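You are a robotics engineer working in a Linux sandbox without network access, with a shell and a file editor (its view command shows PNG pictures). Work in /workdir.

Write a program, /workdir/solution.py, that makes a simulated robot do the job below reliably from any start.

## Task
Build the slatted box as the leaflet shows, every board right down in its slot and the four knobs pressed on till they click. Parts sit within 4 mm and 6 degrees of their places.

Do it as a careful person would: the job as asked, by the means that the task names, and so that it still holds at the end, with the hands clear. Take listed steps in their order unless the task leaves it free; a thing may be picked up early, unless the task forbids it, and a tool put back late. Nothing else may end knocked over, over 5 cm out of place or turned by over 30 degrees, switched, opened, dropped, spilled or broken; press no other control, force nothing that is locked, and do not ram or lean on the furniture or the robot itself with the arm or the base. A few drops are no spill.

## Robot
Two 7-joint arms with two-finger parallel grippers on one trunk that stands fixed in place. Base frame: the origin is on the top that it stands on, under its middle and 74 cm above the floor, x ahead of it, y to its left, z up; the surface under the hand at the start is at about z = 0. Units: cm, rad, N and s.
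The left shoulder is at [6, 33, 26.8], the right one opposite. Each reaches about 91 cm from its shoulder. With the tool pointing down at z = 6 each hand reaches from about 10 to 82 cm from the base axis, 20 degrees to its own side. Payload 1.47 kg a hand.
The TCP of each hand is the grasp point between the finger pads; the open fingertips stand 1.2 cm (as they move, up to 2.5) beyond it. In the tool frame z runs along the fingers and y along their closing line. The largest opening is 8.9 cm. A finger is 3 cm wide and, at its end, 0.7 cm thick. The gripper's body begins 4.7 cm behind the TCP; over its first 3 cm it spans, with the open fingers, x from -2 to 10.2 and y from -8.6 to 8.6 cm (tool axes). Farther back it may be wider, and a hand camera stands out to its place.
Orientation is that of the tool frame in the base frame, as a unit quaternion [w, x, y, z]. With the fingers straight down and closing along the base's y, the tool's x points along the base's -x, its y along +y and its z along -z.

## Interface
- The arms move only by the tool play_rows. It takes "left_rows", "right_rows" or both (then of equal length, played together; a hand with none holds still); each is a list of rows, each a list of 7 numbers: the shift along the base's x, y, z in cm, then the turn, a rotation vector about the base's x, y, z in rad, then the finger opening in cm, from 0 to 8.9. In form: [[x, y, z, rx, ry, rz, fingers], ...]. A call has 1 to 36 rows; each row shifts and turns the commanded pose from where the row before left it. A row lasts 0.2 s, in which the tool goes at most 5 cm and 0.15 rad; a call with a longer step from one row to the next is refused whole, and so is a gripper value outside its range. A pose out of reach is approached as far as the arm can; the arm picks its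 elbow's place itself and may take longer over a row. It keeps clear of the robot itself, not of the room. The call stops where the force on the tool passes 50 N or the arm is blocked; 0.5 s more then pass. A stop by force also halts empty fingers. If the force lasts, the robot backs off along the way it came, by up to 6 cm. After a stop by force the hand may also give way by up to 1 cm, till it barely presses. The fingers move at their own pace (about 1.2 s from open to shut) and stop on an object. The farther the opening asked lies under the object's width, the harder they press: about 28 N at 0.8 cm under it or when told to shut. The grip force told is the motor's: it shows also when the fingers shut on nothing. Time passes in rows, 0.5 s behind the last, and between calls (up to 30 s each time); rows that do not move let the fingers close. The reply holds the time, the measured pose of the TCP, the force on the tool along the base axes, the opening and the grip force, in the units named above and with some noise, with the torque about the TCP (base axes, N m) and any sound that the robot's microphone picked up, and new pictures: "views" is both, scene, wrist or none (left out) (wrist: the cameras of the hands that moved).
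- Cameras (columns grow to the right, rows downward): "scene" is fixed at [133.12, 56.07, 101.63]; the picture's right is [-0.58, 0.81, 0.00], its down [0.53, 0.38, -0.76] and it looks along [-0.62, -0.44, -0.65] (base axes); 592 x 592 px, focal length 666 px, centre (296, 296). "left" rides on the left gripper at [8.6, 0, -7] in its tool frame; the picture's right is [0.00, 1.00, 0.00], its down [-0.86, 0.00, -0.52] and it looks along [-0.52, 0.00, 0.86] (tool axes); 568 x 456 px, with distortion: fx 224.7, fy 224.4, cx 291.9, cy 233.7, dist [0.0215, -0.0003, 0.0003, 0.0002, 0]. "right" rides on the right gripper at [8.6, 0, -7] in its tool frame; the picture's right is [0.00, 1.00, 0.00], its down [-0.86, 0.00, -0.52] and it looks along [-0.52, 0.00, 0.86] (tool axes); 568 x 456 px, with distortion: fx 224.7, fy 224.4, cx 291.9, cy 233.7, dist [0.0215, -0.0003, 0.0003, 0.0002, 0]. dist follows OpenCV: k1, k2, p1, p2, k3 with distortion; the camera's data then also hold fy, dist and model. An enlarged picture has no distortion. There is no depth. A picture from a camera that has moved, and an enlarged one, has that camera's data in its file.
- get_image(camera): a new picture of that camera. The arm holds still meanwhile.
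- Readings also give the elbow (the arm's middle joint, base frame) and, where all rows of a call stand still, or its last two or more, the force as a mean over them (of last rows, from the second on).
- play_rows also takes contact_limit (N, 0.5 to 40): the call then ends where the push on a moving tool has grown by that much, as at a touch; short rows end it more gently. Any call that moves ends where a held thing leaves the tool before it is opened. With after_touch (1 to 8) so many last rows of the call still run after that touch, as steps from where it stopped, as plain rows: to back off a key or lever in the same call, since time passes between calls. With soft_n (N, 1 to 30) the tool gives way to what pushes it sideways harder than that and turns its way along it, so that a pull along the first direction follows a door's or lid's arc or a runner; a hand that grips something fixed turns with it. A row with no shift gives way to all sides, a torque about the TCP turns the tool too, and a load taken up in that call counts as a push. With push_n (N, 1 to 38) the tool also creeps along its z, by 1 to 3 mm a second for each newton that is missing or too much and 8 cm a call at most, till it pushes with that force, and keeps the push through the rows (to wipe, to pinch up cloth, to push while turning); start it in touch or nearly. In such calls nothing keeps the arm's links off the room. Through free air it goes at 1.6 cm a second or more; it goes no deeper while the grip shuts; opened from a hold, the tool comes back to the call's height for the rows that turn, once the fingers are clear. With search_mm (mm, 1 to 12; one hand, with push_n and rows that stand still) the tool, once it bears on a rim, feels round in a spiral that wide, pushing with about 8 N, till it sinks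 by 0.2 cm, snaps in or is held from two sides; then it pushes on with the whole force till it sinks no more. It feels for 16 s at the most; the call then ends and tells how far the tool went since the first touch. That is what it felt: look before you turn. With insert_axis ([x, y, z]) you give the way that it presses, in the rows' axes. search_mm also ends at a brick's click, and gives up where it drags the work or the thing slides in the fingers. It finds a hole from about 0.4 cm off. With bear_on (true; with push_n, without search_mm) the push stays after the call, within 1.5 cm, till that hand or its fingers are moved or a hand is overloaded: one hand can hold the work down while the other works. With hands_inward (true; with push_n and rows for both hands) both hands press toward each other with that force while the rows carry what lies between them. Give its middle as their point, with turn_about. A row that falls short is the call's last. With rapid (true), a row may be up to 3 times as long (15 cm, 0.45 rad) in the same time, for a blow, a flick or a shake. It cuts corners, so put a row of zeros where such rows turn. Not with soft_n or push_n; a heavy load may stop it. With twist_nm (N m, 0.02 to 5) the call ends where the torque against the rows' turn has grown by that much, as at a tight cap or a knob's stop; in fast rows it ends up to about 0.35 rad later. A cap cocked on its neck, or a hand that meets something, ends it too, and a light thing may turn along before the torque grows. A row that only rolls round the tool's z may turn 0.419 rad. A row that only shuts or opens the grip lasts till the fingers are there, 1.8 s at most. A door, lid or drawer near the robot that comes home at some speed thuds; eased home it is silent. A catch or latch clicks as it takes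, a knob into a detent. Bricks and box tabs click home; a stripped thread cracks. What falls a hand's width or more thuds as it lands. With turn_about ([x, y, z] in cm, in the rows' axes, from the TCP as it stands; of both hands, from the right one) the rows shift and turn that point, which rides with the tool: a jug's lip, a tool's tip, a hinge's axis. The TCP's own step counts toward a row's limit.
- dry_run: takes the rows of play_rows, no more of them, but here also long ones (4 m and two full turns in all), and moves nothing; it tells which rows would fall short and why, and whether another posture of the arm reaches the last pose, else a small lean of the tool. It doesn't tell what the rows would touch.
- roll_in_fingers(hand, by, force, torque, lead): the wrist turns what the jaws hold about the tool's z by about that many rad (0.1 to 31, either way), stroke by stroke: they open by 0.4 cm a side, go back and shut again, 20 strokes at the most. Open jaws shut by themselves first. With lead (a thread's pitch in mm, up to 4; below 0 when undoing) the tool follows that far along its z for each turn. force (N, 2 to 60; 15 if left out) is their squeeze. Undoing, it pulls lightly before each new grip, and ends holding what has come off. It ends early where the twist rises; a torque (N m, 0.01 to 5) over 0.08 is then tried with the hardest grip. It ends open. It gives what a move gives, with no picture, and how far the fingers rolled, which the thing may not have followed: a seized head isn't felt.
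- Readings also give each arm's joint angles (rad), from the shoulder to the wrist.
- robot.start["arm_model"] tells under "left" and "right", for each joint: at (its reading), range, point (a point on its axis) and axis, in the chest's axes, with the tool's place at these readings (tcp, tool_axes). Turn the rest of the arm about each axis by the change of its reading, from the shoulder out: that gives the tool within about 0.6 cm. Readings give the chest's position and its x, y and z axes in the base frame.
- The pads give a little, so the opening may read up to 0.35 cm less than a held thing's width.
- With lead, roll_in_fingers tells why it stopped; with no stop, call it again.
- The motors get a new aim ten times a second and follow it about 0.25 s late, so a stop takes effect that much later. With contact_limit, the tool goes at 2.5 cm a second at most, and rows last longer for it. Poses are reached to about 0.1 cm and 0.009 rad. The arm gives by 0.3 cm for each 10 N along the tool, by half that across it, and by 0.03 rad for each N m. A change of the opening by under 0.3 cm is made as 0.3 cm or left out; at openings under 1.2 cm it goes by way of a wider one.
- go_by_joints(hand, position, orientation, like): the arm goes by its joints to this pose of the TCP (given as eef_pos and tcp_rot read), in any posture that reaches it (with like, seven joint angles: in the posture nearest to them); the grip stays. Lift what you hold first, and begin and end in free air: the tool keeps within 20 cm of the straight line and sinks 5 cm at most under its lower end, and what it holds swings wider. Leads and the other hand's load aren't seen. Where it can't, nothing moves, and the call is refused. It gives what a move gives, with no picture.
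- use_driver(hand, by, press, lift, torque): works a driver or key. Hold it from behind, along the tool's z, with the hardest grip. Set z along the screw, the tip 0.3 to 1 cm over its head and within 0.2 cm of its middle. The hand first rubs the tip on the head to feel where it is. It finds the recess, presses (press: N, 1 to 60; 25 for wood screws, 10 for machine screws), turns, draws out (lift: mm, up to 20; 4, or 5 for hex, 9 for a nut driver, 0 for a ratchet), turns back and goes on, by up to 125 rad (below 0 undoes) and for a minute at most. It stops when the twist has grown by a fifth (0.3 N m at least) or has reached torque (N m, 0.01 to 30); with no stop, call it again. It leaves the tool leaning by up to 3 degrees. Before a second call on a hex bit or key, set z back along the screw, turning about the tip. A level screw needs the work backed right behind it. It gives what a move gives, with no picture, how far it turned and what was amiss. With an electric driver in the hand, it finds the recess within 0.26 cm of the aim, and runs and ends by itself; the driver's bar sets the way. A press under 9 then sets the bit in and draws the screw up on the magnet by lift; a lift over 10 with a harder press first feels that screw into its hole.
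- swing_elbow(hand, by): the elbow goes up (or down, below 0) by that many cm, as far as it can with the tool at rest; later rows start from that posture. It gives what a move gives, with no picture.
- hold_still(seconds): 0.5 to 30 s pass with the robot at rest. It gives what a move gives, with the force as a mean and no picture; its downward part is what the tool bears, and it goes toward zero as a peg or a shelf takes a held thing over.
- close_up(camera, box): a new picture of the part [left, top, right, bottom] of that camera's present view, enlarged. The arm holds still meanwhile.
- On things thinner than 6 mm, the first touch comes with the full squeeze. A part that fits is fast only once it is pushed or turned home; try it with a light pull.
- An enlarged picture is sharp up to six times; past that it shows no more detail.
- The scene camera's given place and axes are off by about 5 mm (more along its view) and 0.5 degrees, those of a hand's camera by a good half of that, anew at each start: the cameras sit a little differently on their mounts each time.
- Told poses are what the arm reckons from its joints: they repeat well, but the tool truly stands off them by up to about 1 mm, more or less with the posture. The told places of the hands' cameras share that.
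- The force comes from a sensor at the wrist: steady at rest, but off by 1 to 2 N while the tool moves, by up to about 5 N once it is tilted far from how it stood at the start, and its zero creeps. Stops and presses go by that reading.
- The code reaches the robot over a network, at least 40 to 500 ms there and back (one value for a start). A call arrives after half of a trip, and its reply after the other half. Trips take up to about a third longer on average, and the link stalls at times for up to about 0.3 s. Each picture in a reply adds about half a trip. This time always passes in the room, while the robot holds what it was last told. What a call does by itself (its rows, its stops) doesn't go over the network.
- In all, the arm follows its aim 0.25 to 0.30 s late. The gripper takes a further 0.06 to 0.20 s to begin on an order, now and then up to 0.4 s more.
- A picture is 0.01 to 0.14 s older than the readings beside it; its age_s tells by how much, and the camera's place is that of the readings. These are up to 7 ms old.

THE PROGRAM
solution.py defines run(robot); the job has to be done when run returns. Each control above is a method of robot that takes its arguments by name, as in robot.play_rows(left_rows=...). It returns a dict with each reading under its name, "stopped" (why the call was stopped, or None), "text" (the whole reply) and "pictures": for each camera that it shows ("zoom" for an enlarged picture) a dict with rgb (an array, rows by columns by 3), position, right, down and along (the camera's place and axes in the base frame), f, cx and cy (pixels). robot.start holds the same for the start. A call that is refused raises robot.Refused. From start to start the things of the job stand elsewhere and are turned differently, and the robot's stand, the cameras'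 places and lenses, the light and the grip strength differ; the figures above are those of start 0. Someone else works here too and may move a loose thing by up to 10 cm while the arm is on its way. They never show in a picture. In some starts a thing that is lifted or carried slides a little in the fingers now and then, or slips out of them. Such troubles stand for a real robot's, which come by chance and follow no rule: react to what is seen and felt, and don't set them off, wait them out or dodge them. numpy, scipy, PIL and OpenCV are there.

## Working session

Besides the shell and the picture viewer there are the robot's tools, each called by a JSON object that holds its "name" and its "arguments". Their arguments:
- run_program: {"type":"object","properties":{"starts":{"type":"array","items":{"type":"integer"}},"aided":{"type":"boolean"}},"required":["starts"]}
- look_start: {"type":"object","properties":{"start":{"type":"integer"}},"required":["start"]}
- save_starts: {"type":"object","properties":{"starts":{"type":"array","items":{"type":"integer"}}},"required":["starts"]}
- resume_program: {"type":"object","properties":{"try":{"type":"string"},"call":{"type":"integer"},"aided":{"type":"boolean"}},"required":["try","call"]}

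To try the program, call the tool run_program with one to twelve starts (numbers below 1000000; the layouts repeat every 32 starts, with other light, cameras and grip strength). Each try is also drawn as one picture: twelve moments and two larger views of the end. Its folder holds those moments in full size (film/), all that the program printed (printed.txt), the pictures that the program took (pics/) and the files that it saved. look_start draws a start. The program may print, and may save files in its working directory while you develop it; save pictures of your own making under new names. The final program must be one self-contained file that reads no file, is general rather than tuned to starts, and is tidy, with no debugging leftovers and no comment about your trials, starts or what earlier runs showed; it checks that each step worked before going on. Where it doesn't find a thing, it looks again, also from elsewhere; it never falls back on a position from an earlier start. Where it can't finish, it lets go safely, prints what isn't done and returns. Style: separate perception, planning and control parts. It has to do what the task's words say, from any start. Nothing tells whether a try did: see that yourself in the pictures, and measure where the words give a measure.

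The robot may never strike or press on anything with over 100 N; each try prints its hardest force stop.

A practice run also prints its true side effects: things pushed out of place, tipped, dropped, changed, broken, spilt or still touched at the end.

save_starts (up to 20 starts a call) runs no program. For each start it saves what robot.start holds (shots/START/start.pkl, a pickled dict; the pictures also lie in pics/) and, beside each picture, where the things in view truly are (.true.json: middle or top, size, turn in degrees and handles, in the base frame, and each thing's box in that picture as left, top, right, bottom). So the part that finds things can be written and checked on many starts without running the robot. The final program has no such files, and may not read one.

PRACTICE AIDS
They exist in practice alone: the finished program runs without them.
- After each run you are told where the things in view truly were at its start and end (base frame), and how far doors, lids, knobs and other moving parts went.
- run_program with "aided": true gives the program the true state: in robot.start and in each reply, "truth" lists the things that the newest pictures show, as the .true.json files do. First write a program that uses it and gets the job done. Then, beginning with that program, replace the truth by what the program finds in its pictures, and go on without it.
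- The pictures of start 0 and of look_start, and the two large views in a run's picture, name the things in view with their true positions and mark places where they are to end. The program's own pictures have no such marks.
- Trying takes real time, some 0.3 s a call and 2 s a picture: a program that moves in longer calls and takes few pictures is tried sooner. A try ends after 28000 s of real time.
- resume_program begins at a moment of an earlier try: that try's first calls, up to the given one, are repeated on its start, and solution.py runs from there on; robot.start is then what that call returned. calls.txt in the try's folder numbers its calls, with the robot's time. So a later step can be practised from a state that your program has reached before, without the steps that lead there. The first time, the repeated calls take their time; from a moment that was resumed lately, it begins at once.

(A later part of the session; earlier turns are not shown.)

{"name": "run_program", "arguments": {"starts": [176,177,178,179,180,181,194,200,202,204,205,206], "aided": true}}

```text
start 176: the program ran to its end; ended at 1115 s after 497 calls; force stops 0; side effects: none; picture: runs/029_start176/film.png
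truly, at the start (base frame, cm): mortised floor board middle [48.1, 0.6, 0.9], turned 154.0 degrees; corner post middle [35.9, 27.5, 6.8], turned 165.0 degrees; corner post middle [37.6, 33.5, 6.8], turned 75.0 degrees; corner post middle [31.6, 35.1, 6.8], turned 165.0 degrees; corner post middle [30.0, 29.1, 6.8], turned -105.0 degrees; side slat middle [52.9, -24.6, 2.8], turned 84.0 degrees; side slat middle [61.3, -25.4, 2.8], turned 84.0 degrees; side slat middle [57.1, -25.0, 2.8], turned 84.0 degrees; side slat middle [48.8, -24.2, 2.8], turned 84.0 degrees; end board middle [50.5, 22.3, 5.4], turned 161.0 degrees; end board middle [53.3, 30.5, 5.4], turned 161.0 degrees; divider board middle [51.9, 26.4, 5.4], turned 161.0 degrees; post knob middle [36.7, -39.7, 1.2], turned 150.0 degrees; post knob middle [36.2, -34.3, 1.2], turned 100.0 degrees; post knob middle [36.6, -22.8, 1.2], turned 42.0 degrees; post knob middle [42.9, -19.5, 1.2], turned -10.0 degrees
truly, at the end (base frame, cm): mortised floor board middle [48.1, 0.6, 0.9], turned 154.0 degrees; corner post middle [35.8, -0.2, 6.4], turned -26.0 degrees; corner post middle [55.0, -9.7, 6.4], turned 64.0 degrees; corner post middle [60.5, 1.4, 6.4], turned 154.0 degrees; corner post middle [41.3, 10.9, 6.4], turned -116.0 degrees; side slat middle [45.3, -5.2, 4.1], turned -26.0 degrees; side slat middle [51.0, 6.4, 4.1], turned -26.0 degrees; side slat middle [45.3, -5.2, 8.7], turned -26.0 degrees; side slat middle [51.0, 6.5, 8.7], turned -26.0 degrees; end board middle [58.1, -4.2, 6.4], turned 64.0 degrees; end board middle [38.3, 5.6, 6.4], turned 64.0 degrees; divider board middle [48.2, 0.6, 5.2], turned 64.0 degrees; post knob middle [55.0, -9.7, 12.4], turned 169.0 degrees; post knob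 middle [41.3, 10.9, 12.4], turned 152.0 degrees; post knob middle [60.5, 1.4, 12.4], turned 77.0 degrees; post knob middle [35.8, -0.2, 12.4], turned -30.0 degrees
calls 497 real 1702 cpu 213

start 177: the program ran to its end; ended at 998 s after 444 calls; force stops 0; side effects: none; picture: runs/029_start177/film.png
truly, at the start (base frame, cm): mortised floor board middle [57.7, -3.4, 0.9], turned -72.0 degrees; corner post middle [61.9, 30.1, 6.8], turned 167.0 degrees; corner post middle [63.3, 36.1, 6.8], turned 77.0 degrees; corner post middle [57.3, 37.5, 6.8], turned 167.0 degrees; corner post middle [55.9, 31.5, 6.8], turned -103.0 degrees; side slat middle [59.6, -36.9, 2.8], turned 89.0 degrees; side slat middle [68.0, -37.0, 2.8], turned 89.0 degrees; side slat middle [63.8, -37.0, 2.8], turned 89.0 degrees; side slat middle [55.4, -36.8, 2.8], turned 89.0 degrees; end board middle [46.2, 19.0, 5.4], turned -178.0 degrees; end board middle [45.9, 27.6, 5.4], turned -178.0 degrees; divider board middle [46.1, 23.3, 5.4], turned -178.0 degrees; post knob middle [43.7, -44.5, 1.2], turned 23.0 degrees; post knob middle [42.1, -28.6, 1.2], turned -174.0 degrees; post knob middle [34.2, -34.5, 1.2], turned -6.0 degrees; post knob middle [40.3, -7.9, 1.2], turned -143.0 degrees
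truly, at the end (base frame, cm): mortised floor board middle [57.7, -3.4, 0.9], turned -72.0 degrees; corner post middle [67.0, -11.6, 6.4], turned 108.0 degrees; corner post middle [55.2, -15.5, 6.4], turned 18.0 degrees; corner post middle [60.3, 8.7, 6.4], turned -162.0 degrees; corner post middle [48.5, 4.8, 6.4], turned -72.0 degrees; side slat middle [63.9, -1.4, 4.1], turned 108.0 degrees; side slat middle [51.6, -5.5, 4.1], turned -72.0 degrees; side slat middle [51.7, -5.5, 8.7], turned -72.0 degrees; side slat middle [63.9, -1.4, 8.7], turned -72.0 degrees; end board middle [61.3, -13.8, 6.4], turned -162.0 degrees; end board middle [54.4, 7.0, 6.4], turned -162.0 degrees; divider board middle [57.7, -3.4, 5.2], turned -162.0 degrees; post knob middle [67.0, -11.6, 12.4], turned 62.0 degrees; post knob middle [48.5, 4.8, 12.4], turned -131.0 degrees; post knob middle [60.3, 8.7, 12.4], turned 123.0 degrees; post knob middle [55.2, -15.5, 12.4], turned -168.0 degrees
calls 444 real 1531 cpu 175

start 178: the program ran to its end; ended at 1370 s after 585 calls; force stops 0; side effects: none; picture: runs/029_start178/film.png
truly, at the start (base frame, cm): mortised floor board middle [56.4, -11.7, 0.9], turned 13.0 degrees; corner post middle [51.9, 28.2, 6.8], turned 148.0 degrees; corner post middle [55.2, 33.5, 6.8], turned 58.0 degrees; corner post middle [49.9, 36.7, 6.8], turned 148.0 degrees; corner post middle [46.6, 31.4, 6.8], turned -122.0 degrees; side slat middle [57.1, -43.6, 2.8], turned 114.0 degrees; side slat middle [64.7, -40.2, 2.8], turned 114.0 degrees; side slat middle [60.9, -41.9, 2.8], turned 114.0 degrees; side slat middle [53.2, -45.3, 2.8], turned 114.0 degrees; end board middle [63.6, 9.5, 5.4], turned -163.0 degrees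; end board middle [61.1, 17.7, 5.4], turned -163.0 degrees; divider board middle [62.4, 13.6, 5.4], turned -163.0 degrees; post knob middle [36.3, -46.6, 1.2], turned 173.0 degrees; post knob middle [30.6, -25.6, 1.2], turned 7.0 degrees; post knob middle [55.7, -27.3, 1.2], turned -60.0 degrees; post knob middle [37.3, -29.3, 1.2], turned -41.0 degrees
truly, at the end (base frame, cm): mortised floor board middle [56.4, -11.7, 0.9], turned 13.0 degrees; corner post middle [68.2, -15.4, 6.4], turned 103.0 degrees; corner post middle [47.3, -20.1, 6.4], turned 13.0 degrees; corner post middle [65.5, -3.3, 6.4], turned -167.0 degrees; corner post middle [44.6, -8.0, 6.4], turned -77.0 degrees; side slat middle [55.0, -5.4, 4.1], turned -167.0 degrees; side slat middle [57.8, -18.0, 4.1], turned -168.0 degrees; side slat middle [57.9, -18.0, 8.7], turned -167.0 degrees; side slat middle [55.1, -5.4, 8.7], turned -167.0 degrees; end board middle [67.2, -9.4, 6.4], turned -78.0 degrees; end board middle [45.7, -14.1, 6.4], turned 103.0 degrees; divider board middle [56.4, -11.8, 5.2], turned 103.0 degrees; post knob middle [47.3, -20.1, 12.4], turned -160.0 degrees; post knob middle [44.6, -8.0, 12.4], turned -35.0 degrees; post knob middle [65.5, -3.3, 12.4], turned -46.0 degrees; post knob middle [68.2, -15.4, 12.4], turned -37.0 degrees
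calls 585 real 2228 cpu 209

start 179: the program ran to its end; ended at 1613 s after 569 calls; force stops 0; side effects: none; picture: runs/029_start179/film.png
truly, at the start (base frame, cm): mortised floor board middle [58.4, -11.4, 0.9], turned 163.0 degrees; corner post middle [63.0, 29.5, 6.8], turned 153.0 degrees; corner post middle [65.8, 35.0, 6.8], turned 63.0 degrees; corner post middle [60.3, 37.8, 6.8], turned 153.0 degrees; corner post middle [57.5, 32.3, 6.8], turned -117.0 degrees; side slat middle [57.4, -35.8, 2.8], turned 83.0 degrees; side slat middle [65.8, -36.8, 2.8], turned 83.0 degrees; side slat middle [61.6, -36.3, 2.8], turned 83.0 degrees; side slat middle [53.3, -35.3, 2.8], turned 83.0 degrees; end board middle [54.6, 5.5, 5.4], turned -164.0 degrees; end board middle [52.3, 13.8, 5.4], turned -164.0 degrees; divider board middle [53.5, 9.6, 5.4], turned -164.0 degrees; post knob middle [35.2, -41.9, 1.2], turned 22.0 degrees; post knob middle [41.9, -29.8, 1.2], turned -130.0 degrees; post knob middle [42.0, -39.2, 1.2], turned 56.0 degrees; post knob middle [39.2, -19.6, 1.2], turned 6.0 degrees
truly, at the end (base frame, cm): mortised floor board middle [58.4, -11.4, 0.9], turned 163.0 degrees; corner post middle [70.5, -8.7, 6.4], turned 162.0 degrees; corner post middle [46.3, -14.1, 6.4], turned -18.0 degrees; corner post middle [50.0, -2.3, 6.4], turned -107.0 degrees; corner post middle [66.7, -20.5, 6.4], turned 70.0 degrees; side slat middle [60.4, -5.2, 4.1], turned -17.0 degrees; side slat middle [65.1, -34.3, 2.8], turned 88.0 degrees; side slat middle [62.5, -36.6, 2.8], turned 87.0 degrees; side slat middle [54.1, -35.9, 2.8], turned 86.0 degrees; end board middle [68.8, -14.7, 6.4], turned -107.0 degrees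; end board middle [47.9, -8.1, 6.4], turned 73.0 degrees; divider board middle [58.4, -11.3, 5.2], turned -107.0 degrees; post knob middle [35.2, -41.9, 1.2], turned 22.0 degrees; post knob middle [41.9, -29.8, 1.2], turned -130.0 degrees; post knob middle [42.0, -39.2, 1.2], turned 56.0 degrees; post knob middle [39.2, -19.6, 1.2], turned 6.0 degrees
Can't go on: too many attempts at the next green slat.
Not done: green slat, 1 of 2.
Not done: cream slat, 2 of 2.
Not done: knob, 4 of 4.
calls 569 real 2478 cpu 295

start 180: the program ran to its end; ended at 981 s after 470 calls; force stops 0; side effects: none; picture: runs/029_start180/film.png
truly, at the start (base frame, cm): mortised floor board middle [58.0, -1.1, 0.9], turned 158.0 degrees; corner post middle [51.2, 34.9, 6.8], turned -158.0 degrees; corner post middle [48.8, 40.6, 6.8], turned 112.0 degrees; corner post middle [43.1, 38.2, 6.8], turned -158.0 degrees; corner post middle [45.5, 32.5, 6.8], turned -68.0 degrees; side slat middle [59.6, -31.3, 2.8], turned 93.0 degrees; side slat middle [68.0, -30.9, 2.8], turned 93.0 degrees; side slat middle [63.8, -31.1, 2.8], turned 93.0 degrees; side slat middle [55.4, -31.6, 2.8], turned 93.0 degrees; end board middle [60.8, 18.2, 5.4], turned 179.0 degrees; end board middle [60.9, 26.8, 5.4], turned 179.0 degrees; divider board middle [60.9, 22.5, 5.4], turned 179.0 degrees; post knob middle [44.4, -42.8, 1.2], turned -140.0 degrees; post knob middle [24.1, -24.3, 1.2], turned 163.0 degrees; post knob middle [41.0, -34.6, 1.2], turned -116.0 degrees; post knob middle [42.5, -20.1, 1.2], turned 79.0 degrees
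truly, at the end (base frame, cm): mortised floor board middle [58.0, -1.1, 0.9], turned 158.0 degrees; corner post middle [70.2, 0.7, 6.4], turned 158.0 degrees; corner post middle [65.6, -10.8, 6.4], turned 68.0 degrees; corner post middle [50.3, 8.6, 6.4], turned -112.0 degrees; corner post middle [45.7, -2.9, 6.4], turned -22.0 degrees; side slat middle [60.3, 4.9, 4.1], turned -22.0 degrees; side slat middle [55.6, -7.1, 4.1], turned 158.0 degrees; side slat middle [55.7, -7.1, 8.7], turned -21.0 degrees; side slat middle [60.3, 4.9, 8.7], turned 158.0 degrees; end board middle [68.2, -5.0, 6.4], turned -111.0 degrees; end board middle [47.8, 3.1, 6.4], turned 68.0 degrees; divider board middle [58.0, -1.1, 5.2], turned 68.0 degrees; post knob middle [50.3, 8.6, 12.4], turned -83.0 degrees; post knob middle [45.7, -2.9, 12.4], turned 69.0 degrees; post knob middle [65.6, -10.8, 12.4], turned -94.0 degrees; post knob middle [70.2, 0.7, 12.4], turned 111.0 degrees
calls 470 real 1555 cpu 170

start 181: the program ran to its end; ended at 943 s after 444 calls; force stops 0; side effects: none; picture: runs/029_start181/film.png
truly, at the start (base frame, cm): mortised floor board middle [49.7, 5.5, 0.9], turned 7.0 degrees; corner post middle [67.7, 41.8, 6.8], turned -157.0 degrees; corner post middle [65.3, 47.5, 6.8], turned 113.0 degrees; corner post middle [59.6, 45.1, 6.8], turned -157.0 degrees; corner post middle [62.0, 39.4, 6.8], turned -67.0 degrees; side slat middle [58.2, -30.7, 2.8], turned 114.0 degrees; side slat middle [65.8, -27.2, 2.8], turned 114.0 degrees; side slat middle [62.0, -29.0, 2.8], turned 114.0 degrees; side slat middle [54.3, -32.4, 2.8], turned 114.0 degrees; end board middle [61.0, 22.3, 5.4], turned 154.0 degrees; end board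 middle [64.8, 30.0, 5.4], turned 154.0 degrees; divider board middle [62.9, 26.1, 5.4], turned 154.0 degrees; post knob middle [28.3, -37.1, 1.2], turned -165.0 degrees; post knob middle [41.8, -20.0, 1.2], turned 96.0 degrees; post knob middle [40.7, -27.7, 1.2], turned -21.0 degrees; post knob middle [40.2, -14.3, 1.2], turned -7.0 degrees
truly, at the end (base frame, cm): mortised floor board middle [49.7, 5.5, 0.9], turned 7.0 degrees; corner post middle [39.8, -1.9, 6.4], turned 7.0 degrees; corner post middle [61.0, 0.6, 6.4], turned 96.0 degrees; corner post middle [38.4, 10.4, 6.4], turned -82.0 degrees; corner post middle [59.6, 12.9, 6.4], turned -173.0 degrees; side slat middle [49.0, 12.0, 4.1], turned -174.0 degrees; side slat middle [50.4, -0.9, 4.1], turned -173.0 degrees; side slat middle [50.5, -0.9, 8.7], turned -173.0 degrees; side slat middle [49.1, 12.0, 8.7], turned -173.0 degrees; end board middle [60.7, 6.8, 6.4], turned 97.0 degrees; end board middle [38.8, 4.1, 6.4], turned 97.0 degrees; divider board middle [49.7, 5.5, 5.2], turned 97.0 degrees; post knob middle [38.4, 10.4, 12.4], turned -94.0 degrees; post knob middle [59.6, 12.9, 12.4], turned 127.0 degrees; post knob middle [39.8, -1.9, 12.4], turned -21.0 degrees; post knob middle [61.0, 0.6, 12.4], turned 13.0 degrees
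calls 444 real 1530 cpu 176

start 194: the program ran to its end; ended at 1157 s after 530 calls; force stops 0; side effects: none; picture: runs/029_start194/film.png
truly, at the start (base frame, cm): mortised floor board middle [56.9, 1.5, 0.9], turned -45.0 degrees; corner post middle [61.8, 41.7, 6.8], turned -155.0 degrees; corner post middle [59.1, 47.3, 6.8], turned 115.0 degrees; corner post middle [53.5, 44.7, 6.8], turned -155.0 degrees; corner post middle [56.2, 39.1, 6.8], turned -65.0 degrees; side slat middle [54.4, -30.4, 2.8], turned 68.0 degrees; side slat middle [62.2, -33.6, 2.8], turned 68.0 degrees; side slat middle [58.3, -32.0, 2.8], turned 68.0 degrees; side slat middle [50.5, -28.8, 2.8], turned 68.0 degrees; end board middle [45.6, 22.7, 5.4], turned -178.0 degrees; end board middle [45.3, 31.3, 5.4], turned -178.0 degrees; divider board middle [45.4, 27.0, 5.4], turned -178.0 degrees; post knob middle [27.6, -34.3, 1.2], turned -103.0 degrees; post knob middle [34.3, -29.7, 1.2], turned -121.0 degrees; post knob middle [38.7, -20.9, 1.2], turned 76.0 degrees; post knob middle [34.3, -10.5, 1.2], turned 78.0 degrees
truly, at the end (base frame, cm): mortised floor board middle [56.9, 1.5, 0.9], turned -45.0 degrees; corner post middle [53.6, 13.4, 6.4], turned -135.0 degrees; corner post middle [60.2, -10.5, 6.4], turned 45.0 degrees; corner post middle [68.9, -1.6, 6.4], turned 136.0 degrees; corner post middle [44.9, 4.6, 6.4], turned -44.0 degrees; side slat middle [61.4, 6.1, 4.1], turned 135.0 degrees; side slat middle [52.4, -3.1, 4.1], turned -45.0 degrees; side slat middle [52.4, -3.2, 8.7], turned -45.0 degrees; side slat middle [61.5, 6.0, 8.7], turned -44.0 degrees; end board middle [64.8, -6.2, 6.4], turned -134.0 degrees;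 end board middle [49.0, 9.2, 6.4], turned -135.0 degrees; divider board middle [56.9, 1.5, 5.2], turned -135.0 degrees; post knob middle [44.9, 4.6, 12.4], turned -31.0 degrees; post knob middle [60.2, -10.5, 12.4], turned -104.0 degrees; post knob middle [53.6, 13.4, 12.4], turned 112.0 degrees; post knob middle [68.9, -1.6, 12.4], turned 106.0 degrees
calls 530 real 1909 cpu 177

start 200: the program ran to its end; ended at 1315 s after 557 calls; force stops 0; side effects: none; picture: runs/029_start200/film.png
truly, at the start (base frame, cm): mortised floor board middle [54.1, -17.9, 0.9], turned 102.0 degrees; corner post middle [59.7, 24.5, 6.8], turned -162.0 degrees; corner post middle [57.8, 30.4, 6.8], turned 108.0 degrees; corner post middle [51.9, 28.5, 6.8], turned -162.0 degrees; corner post middle [53.8, 22.6, 6.8], turned -72.0 degrees; side slat middle [59.8, -46.5, 2.8], turned 63.0 degrees; side slat middle [67.2, -50.4, 2.8], turned 63.0 degrees; side slat middle [63.5, -48.4, 2.8], turned 63.0 degrees; side slat middle [56.0, -44.6, 2.8], turned 63.0 degrees; end board middle [47.8, 2.6, 5.4], turned -153.0 degrees; end board middle [43.9, 10.3, 5.4], turned -153.0 degrees; divider board middle [45.8, 6.4, 5.4], turned -153.0 degrees; post knob middle [45.5, -47.7, 1.2], turned 59.0 degrees; post knob middle [44.9, -39.6, 1.2], turned -145.0 degrees; post knob middle [23.3, -31.7, 1.2], turned 120.0 degrees; post knob middle [37.5, -25.5, 1.2], turned -10.0 degrees
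truly, at the end (base frame, cm): mortised floor board middle [54.1, -17.9, 0.9], turned 102.0 degrees; corner post middle [45.8, -8.7, 6.4], turned -77.0 degrees; corner post middle [62.5, -27.0, 6.4], turned 102.0 degrees; corner post middle [50.4, -29.7, 6.4], turned 12.0 degrees; corner post middle [58.0, -6.1, 6.4], turned -168.0 degrees; side slat middle [60.5, -16.5, 4.1], turned -78.0 degrees; side slat middle [47.8, -19.2, 4.1], turned 102.0 degrees; side slat middle [47.9, -19.3, 8.7], turned -78.0 degrees; side slat middle [60.5, -16.6, 8.7], turned 102.0 degrees; end board middle [51.9, -7.1, 6.4], turned -168.0 degrees; end board middle [56.4, -28.6, 6.4], turned -168.0 degrees; divider board middle [54.1, -17.9, 5.2], turned -168.0 degrees; post knob middle [50.4, -29.7, 12.4], turned 72.0 degrees; post knob middle [58.0, -6.1, 12.4], turned 154.0 degrees; post knob middle [45.8, -8.7, 12.4], turned 176.0 degrees; post knob middle [62.5, -27.0, 12.4], turned -7.0 degrees
calls 557 real 2170 cpu 231

start 202: the program ran to its end; ended at 1250 s after 504 calls; force stops 0; side effects: none; picture: runs/029_start202/film.png
truly, at the start (base frame, cm): mortised floor board middle [55.3, 0.7, 0.9], turned 135.0 degrees; corner post middle [43.2, 35.2, 6.8], turned -157.0 degrees; corner post middle [40.7, 40.9, 6.8], turned 113.0 degrees; corner post middle [35.0, 38.5, 6.8], turned -157.0 degrees; corner post middle [37.5, 32.8, 6.8], turned -67.0 degrees; side slat middle [57.1, -32.1, 2.8], turned 104.0 degrees; side slat middle [65.2, -30.1, 2.8], turned 104.0 degrees; side slat middle [61.2, -31.1, 2.8], turned 104.0 degrees; side slat middle [53.0, -33.1, 2.8], turned 104.0 degrees; end board middle [60.3, 22.7, 5.4], turned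 -169.0 degrees; end board middle [58.7, 31.1, 5.4], turned -169.0 degrees; divider board middle [59.5, 26.9, 5.4], turned -169.0 degrees; post knob middle [35.0, -39.7, 1.2], turned 113.0 degrees; post knob middle [43.2, -22.0, 1.2], turned -110.0 degrees; post knob middle [46.3, -31.1, 1.2], turned -1.0 degrees; post knob middle [36.5, -21.7, 1.2], turned 118.0 degrees
truly, at the end (base frame, cm): mortised floor board middle [55.3, 0.7, 0.9], turned 135.0 degrees; corner post middle [67.3, -2.5, 6.4], turned 135.0 degrees; corner post middle [58.5, -11.3, 6.4], turned 45.0 degrees; corner post middle [52.1, 12.7, 6.4], turned -135.0 degrees; corner post middle [43.3, 3.9, 6.4], turned -44.0 degrees; side slat middle [59.9, 5.3, 4.1], turned 135.0 degrees; side slat middle [50.8, -3.9, 4.1], turned 135.0 degrees; side slat middle [50.8, -4.0, 8.7], turned 135.0 degrees; side slat middle [60.0, 5.2, 8.7], turned 135.0 degrees; end board middle [47.5, 8.5, 6.4], turned -135.0 degrees; end board middle [63.2, -7.0, 6.4], turned -135.0 degrees; divider board middle [55.2, 0.7, 5.2], turned -135.0 degrees; post knob middle [58.6, -11.3, 12.4], turned 144.0 degrees; post knob middle [67.3, -2.5, 12.4], turned -102.0 degrees; post knob middle [43.3, 3.9, 12.4], turned 171.0 degrees; post knob middle [52.1, 12.7, 12.4], turned 148.0 degrees
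calls 504 real 2202 cpu 233

start 204: the program ran to its end; ended at 897 s after 405 calls; force stops 0; side effects: none; picture: runs/029_start204/film.png
truly, at the start (base frame, cm): mortised floor board middle [57.1, 0.8, 0.9], turned -173.0 degrees; corner post middle [45.8, 43.3, 6.8], turned 157.0 degrees; corner post middle [48.2, 49.0, 6.8], turned 67.0 degrees; corner post middle [42.5, 51.4, 6.8], turned 157.0 degrees; corner post middle [40.1, 45.7, 6.8], turned -113.0 degrees; side slat middle [57.4, -21.1, 2.8], turned 93.0 degrees; side slat middle [65.8, -20.6, 2.8], turned 93.0 degrees; side slat middle [61.6, -20.8, 2.8], turned 93.0 degrees; side slat middle [53.2, -21.3, 2.8], turned 93.0 degrees; end board middle [48.6, 21.3, 5.4], turned -163.0 degrees; end board middle [46.0, 29.5, 5.4], turned -163.0 degrees; divider board middle [47.3, 25.4, 5.4], turned -163.0 degrees; post knob middle [42.0, -40.0, 1.2], turned -68.0 degrees; post knob middle [45.2, -34.5, 1.2], turned 113.0 degrees; post knob middle [36.5, -20.5, 1.2], turned 34.0 degrees; post knob middle [35.6, -5.9, 1.2], turned 70.0 degrees
truly, at the end (base frame, cm): mortised floor board middle [57.1, 0.8, 0.9], turned -173.0 degrees; corner post middle [66.9, 8.3, 6.4], turned -173.0 degrees; corner post middle [47.2, -6.6, 6.4], turned 7.0 degrees; corner post middle [68.5, -4.0, 6.4], turned 97.0 degrees; corner post middle [45.7, 5.7, 6.4], turned -83.0 degrees; side slat middle [56.3, 7.3, 4.1], turned 7.0 degrees; side slat middle [58.0, -5.6, 4.1], turned 7.0 degrees; side slat middle [58.0, -5.5, 8.7], turned 7.0 degrees; side slat middle [56.4, 7.3, 8.7], turned 7.0 degrees; end board middle [46.2, -0.5, 6.4], turned 97.0 degrees; end board middle [68.1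, 2.2, 6.4], turned 97.0 degrees; divider board middle [57.1, 0.8, 5.2], turned 97.0 degrees; post knob middle [45.7, 5.7, 12.4], turned -11.0 degrees; post knob middle [68.5, -4.0, 12.4], turned 147.0 degrees; post knob middle [47.2, -6.6, 12.4], turned 42.0 degrees; post knob middle [66.9, 8.3, 12.4], turned 77.0 degrees
calls 405 real 1487 cpu 162

start 205: the program ran to its end; ended at 1289 s after 551 calls; force stops 0; side effects: none; picture: runs/029_start205/film.png
truly, at the start (base frame, cm): mortised floor board middle [50.9, -5.9, 0.9], turned 4.0 degrees; corner post middle [42.3, 21.0, 6.8], turned 172.0 degrees; corner post middle [43.2, 27.1, 6.8], turned 82.0 degrees; corner post middle [37.0, 28.0, 6.8], turned 172.0 degrees; corner post middle [36.1, 21.9, 6.8], turned -98.0 degrees; side slat middle [57.2, -29.5, 2.8], turned 85.0 degrees; side slat middle [65.6, -30.2, 2.8], turned 85.0 degrees; side slat middle [61.4, -29.8, 2.8], turned 85.0 degrees; side slat middle [53.1, -29.1, 2.8], turned 85.0 degrees; end board middle [57.7, 11.3, 5.4], turned 166.0 degrees; end board middle [59.9, 19.6, 5.4], turned 166.0 degrees; divider board middle [58.8, 15.4, 5.4], turned 166.0 degrees; post knob middle [44.6, -27.1, 1.2], turned 58.0 degrees; post knob middle [37.6, -39.0, 1.2], turned -64.0 degrees; post knob middle [34.9, -32.1, 1.2], turned -125.0 degrees; post knob middle [38.9, -19.7, 1.2], turned 166.0 degrees
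truly, at the end (base frame, cm): mortised floor board middle [50.9, -5.9, 0.9], turned 4.0 degrees; corner post middle [62.0, -11.3, 6.4], turned 94.0 degrees; corner post middle [39.8, -0.5, 6.4], turned -85.0 degrees; corner post middle [40.6, -12.9, 6.4], turned 4.0 degrees; corner post middle [61.1, 1.0, 6.4], turned -176.0 degrees; side slat middle [50.4, 0.6, 4.1], turned 4.0 degrees; side slat middle [51.4, -12.4, 4.1], turned -176.0 degrees; side slat middle [51.3, -12.4, 8.7], turned 4.0 degrees; side slat middle [50.5, 0.6, 8.7], turned 4.0 degrees; end board middle [39.9, -6.7, 6.4], turned 94.0 degrees; end board middle [61.9, -5.2, 6.4], turned 94.0 degrees; divider board middle [50.9, -5.9, 5.2], turned 94.0 degrees; post knob middle [39.8, -0.5, 12.4], turned 94.0 degrees; post knob middle [40.6, -12.9, 12.4], turned -18.0 degrees; post knob middle [62.0, -11.3, 12.4], turned -109.0 degrees; post knob middle [61.1, 1.0, 12.4], turned -164.0 degrees
calls 551 real 2243 cpu 256

start 206: the program ran to its end; ended at 1236 s after 534 calls; force stops 0; side effects: none; picture: runs/029_start206/film.png
truly, at the start (base frame, cm): mortised floor board middle [57.3, 10.8, 0.9], turned -164.0 degrees; corner post middle [54.9, 45.3, 6.8], turned 166.0 degrees; corner post middle [56.3, 51.3, 6.8], turned 76.0 degrees; corner post middle [50.3, 52.8, 6.8], turned 166.0 degrees; corner post middle [48.8, 46.8, 6.8], turned -104.0 degrees; side slat middle [60.4, -14.3, 2.8], turned 64.0 degrees; side slat middle [67.9, -18.0, 2.8], turned 64.0 degrees; side slat middle [64.1, -16.1, 2.8], turned 64.0 degrees; side slat middle [56.6, -12.5, 2.8], turned 64.0 degrees; end board middle [49.2, 27.4, 5.4], turned 156.0 degrees; end board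 middle [52.7, 35.3, 5.4], turned 156.0 degrees; divider board middle [50.9, 31.3, 5.4], turned 156.0 degrees; post knob middle [29.1, -34.4, 1.2], turned -27.0 degrees; post knob middle [43.2, -32.4, 1.2], turned -120.0 degrees; post knob middle [42.6, -20.4, 1.2], turned -177.0 degrees; post knob middle [39.7, -2.5, 1.2], turned -105.0 degrees
truly, at the end (base frame, cm): mortised floor board middle [57.3, 10.8, 0.9], turned -164.0 degrees; corner post middle [65.8, 19.8, 6.4], turned -164.0 degrees; corner post middle [69.3, 7.8, 6.4], turned 107.0 degrees; corner post middle [48.8, 1.8, 6.4], turned 17.0 degrees; corner post middle [45.3, 13.7, 6.4], turned -73.0 degrees; side slat middle [55.5, 17.0, 4.1], turned 16.0 degrees; side slat middle [59.1, 4.6, 4.1], turned 16.0 degrees; side slat middle [59.1, 4.6, 8.7], turned 16.0 degrees; side slat middle [55.5, 17.1, 8.7], turned 16.0 degrees; end board middle [67.8, 13.9, 6.4], turned 107.0 degrees; end board middle [46.7, 7.7, 6.4], turned 106.0 degrees; divider board middle [57.3, 10.8, 5.2], turned 106.0 degrees; post knob middle [48.8, 1.8, 12.4], turned 19.0 degrees; post knob middle [45.3, 13.7, 12.4], turned -73.0 degrees; post knob middle [69.3, 7.8, 12.4], turned -150.0 degrees; post knob middle [65.8, 19.8, 12.4], turned -54.0 degrees
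calls 534 real 2145 cpu 211
```

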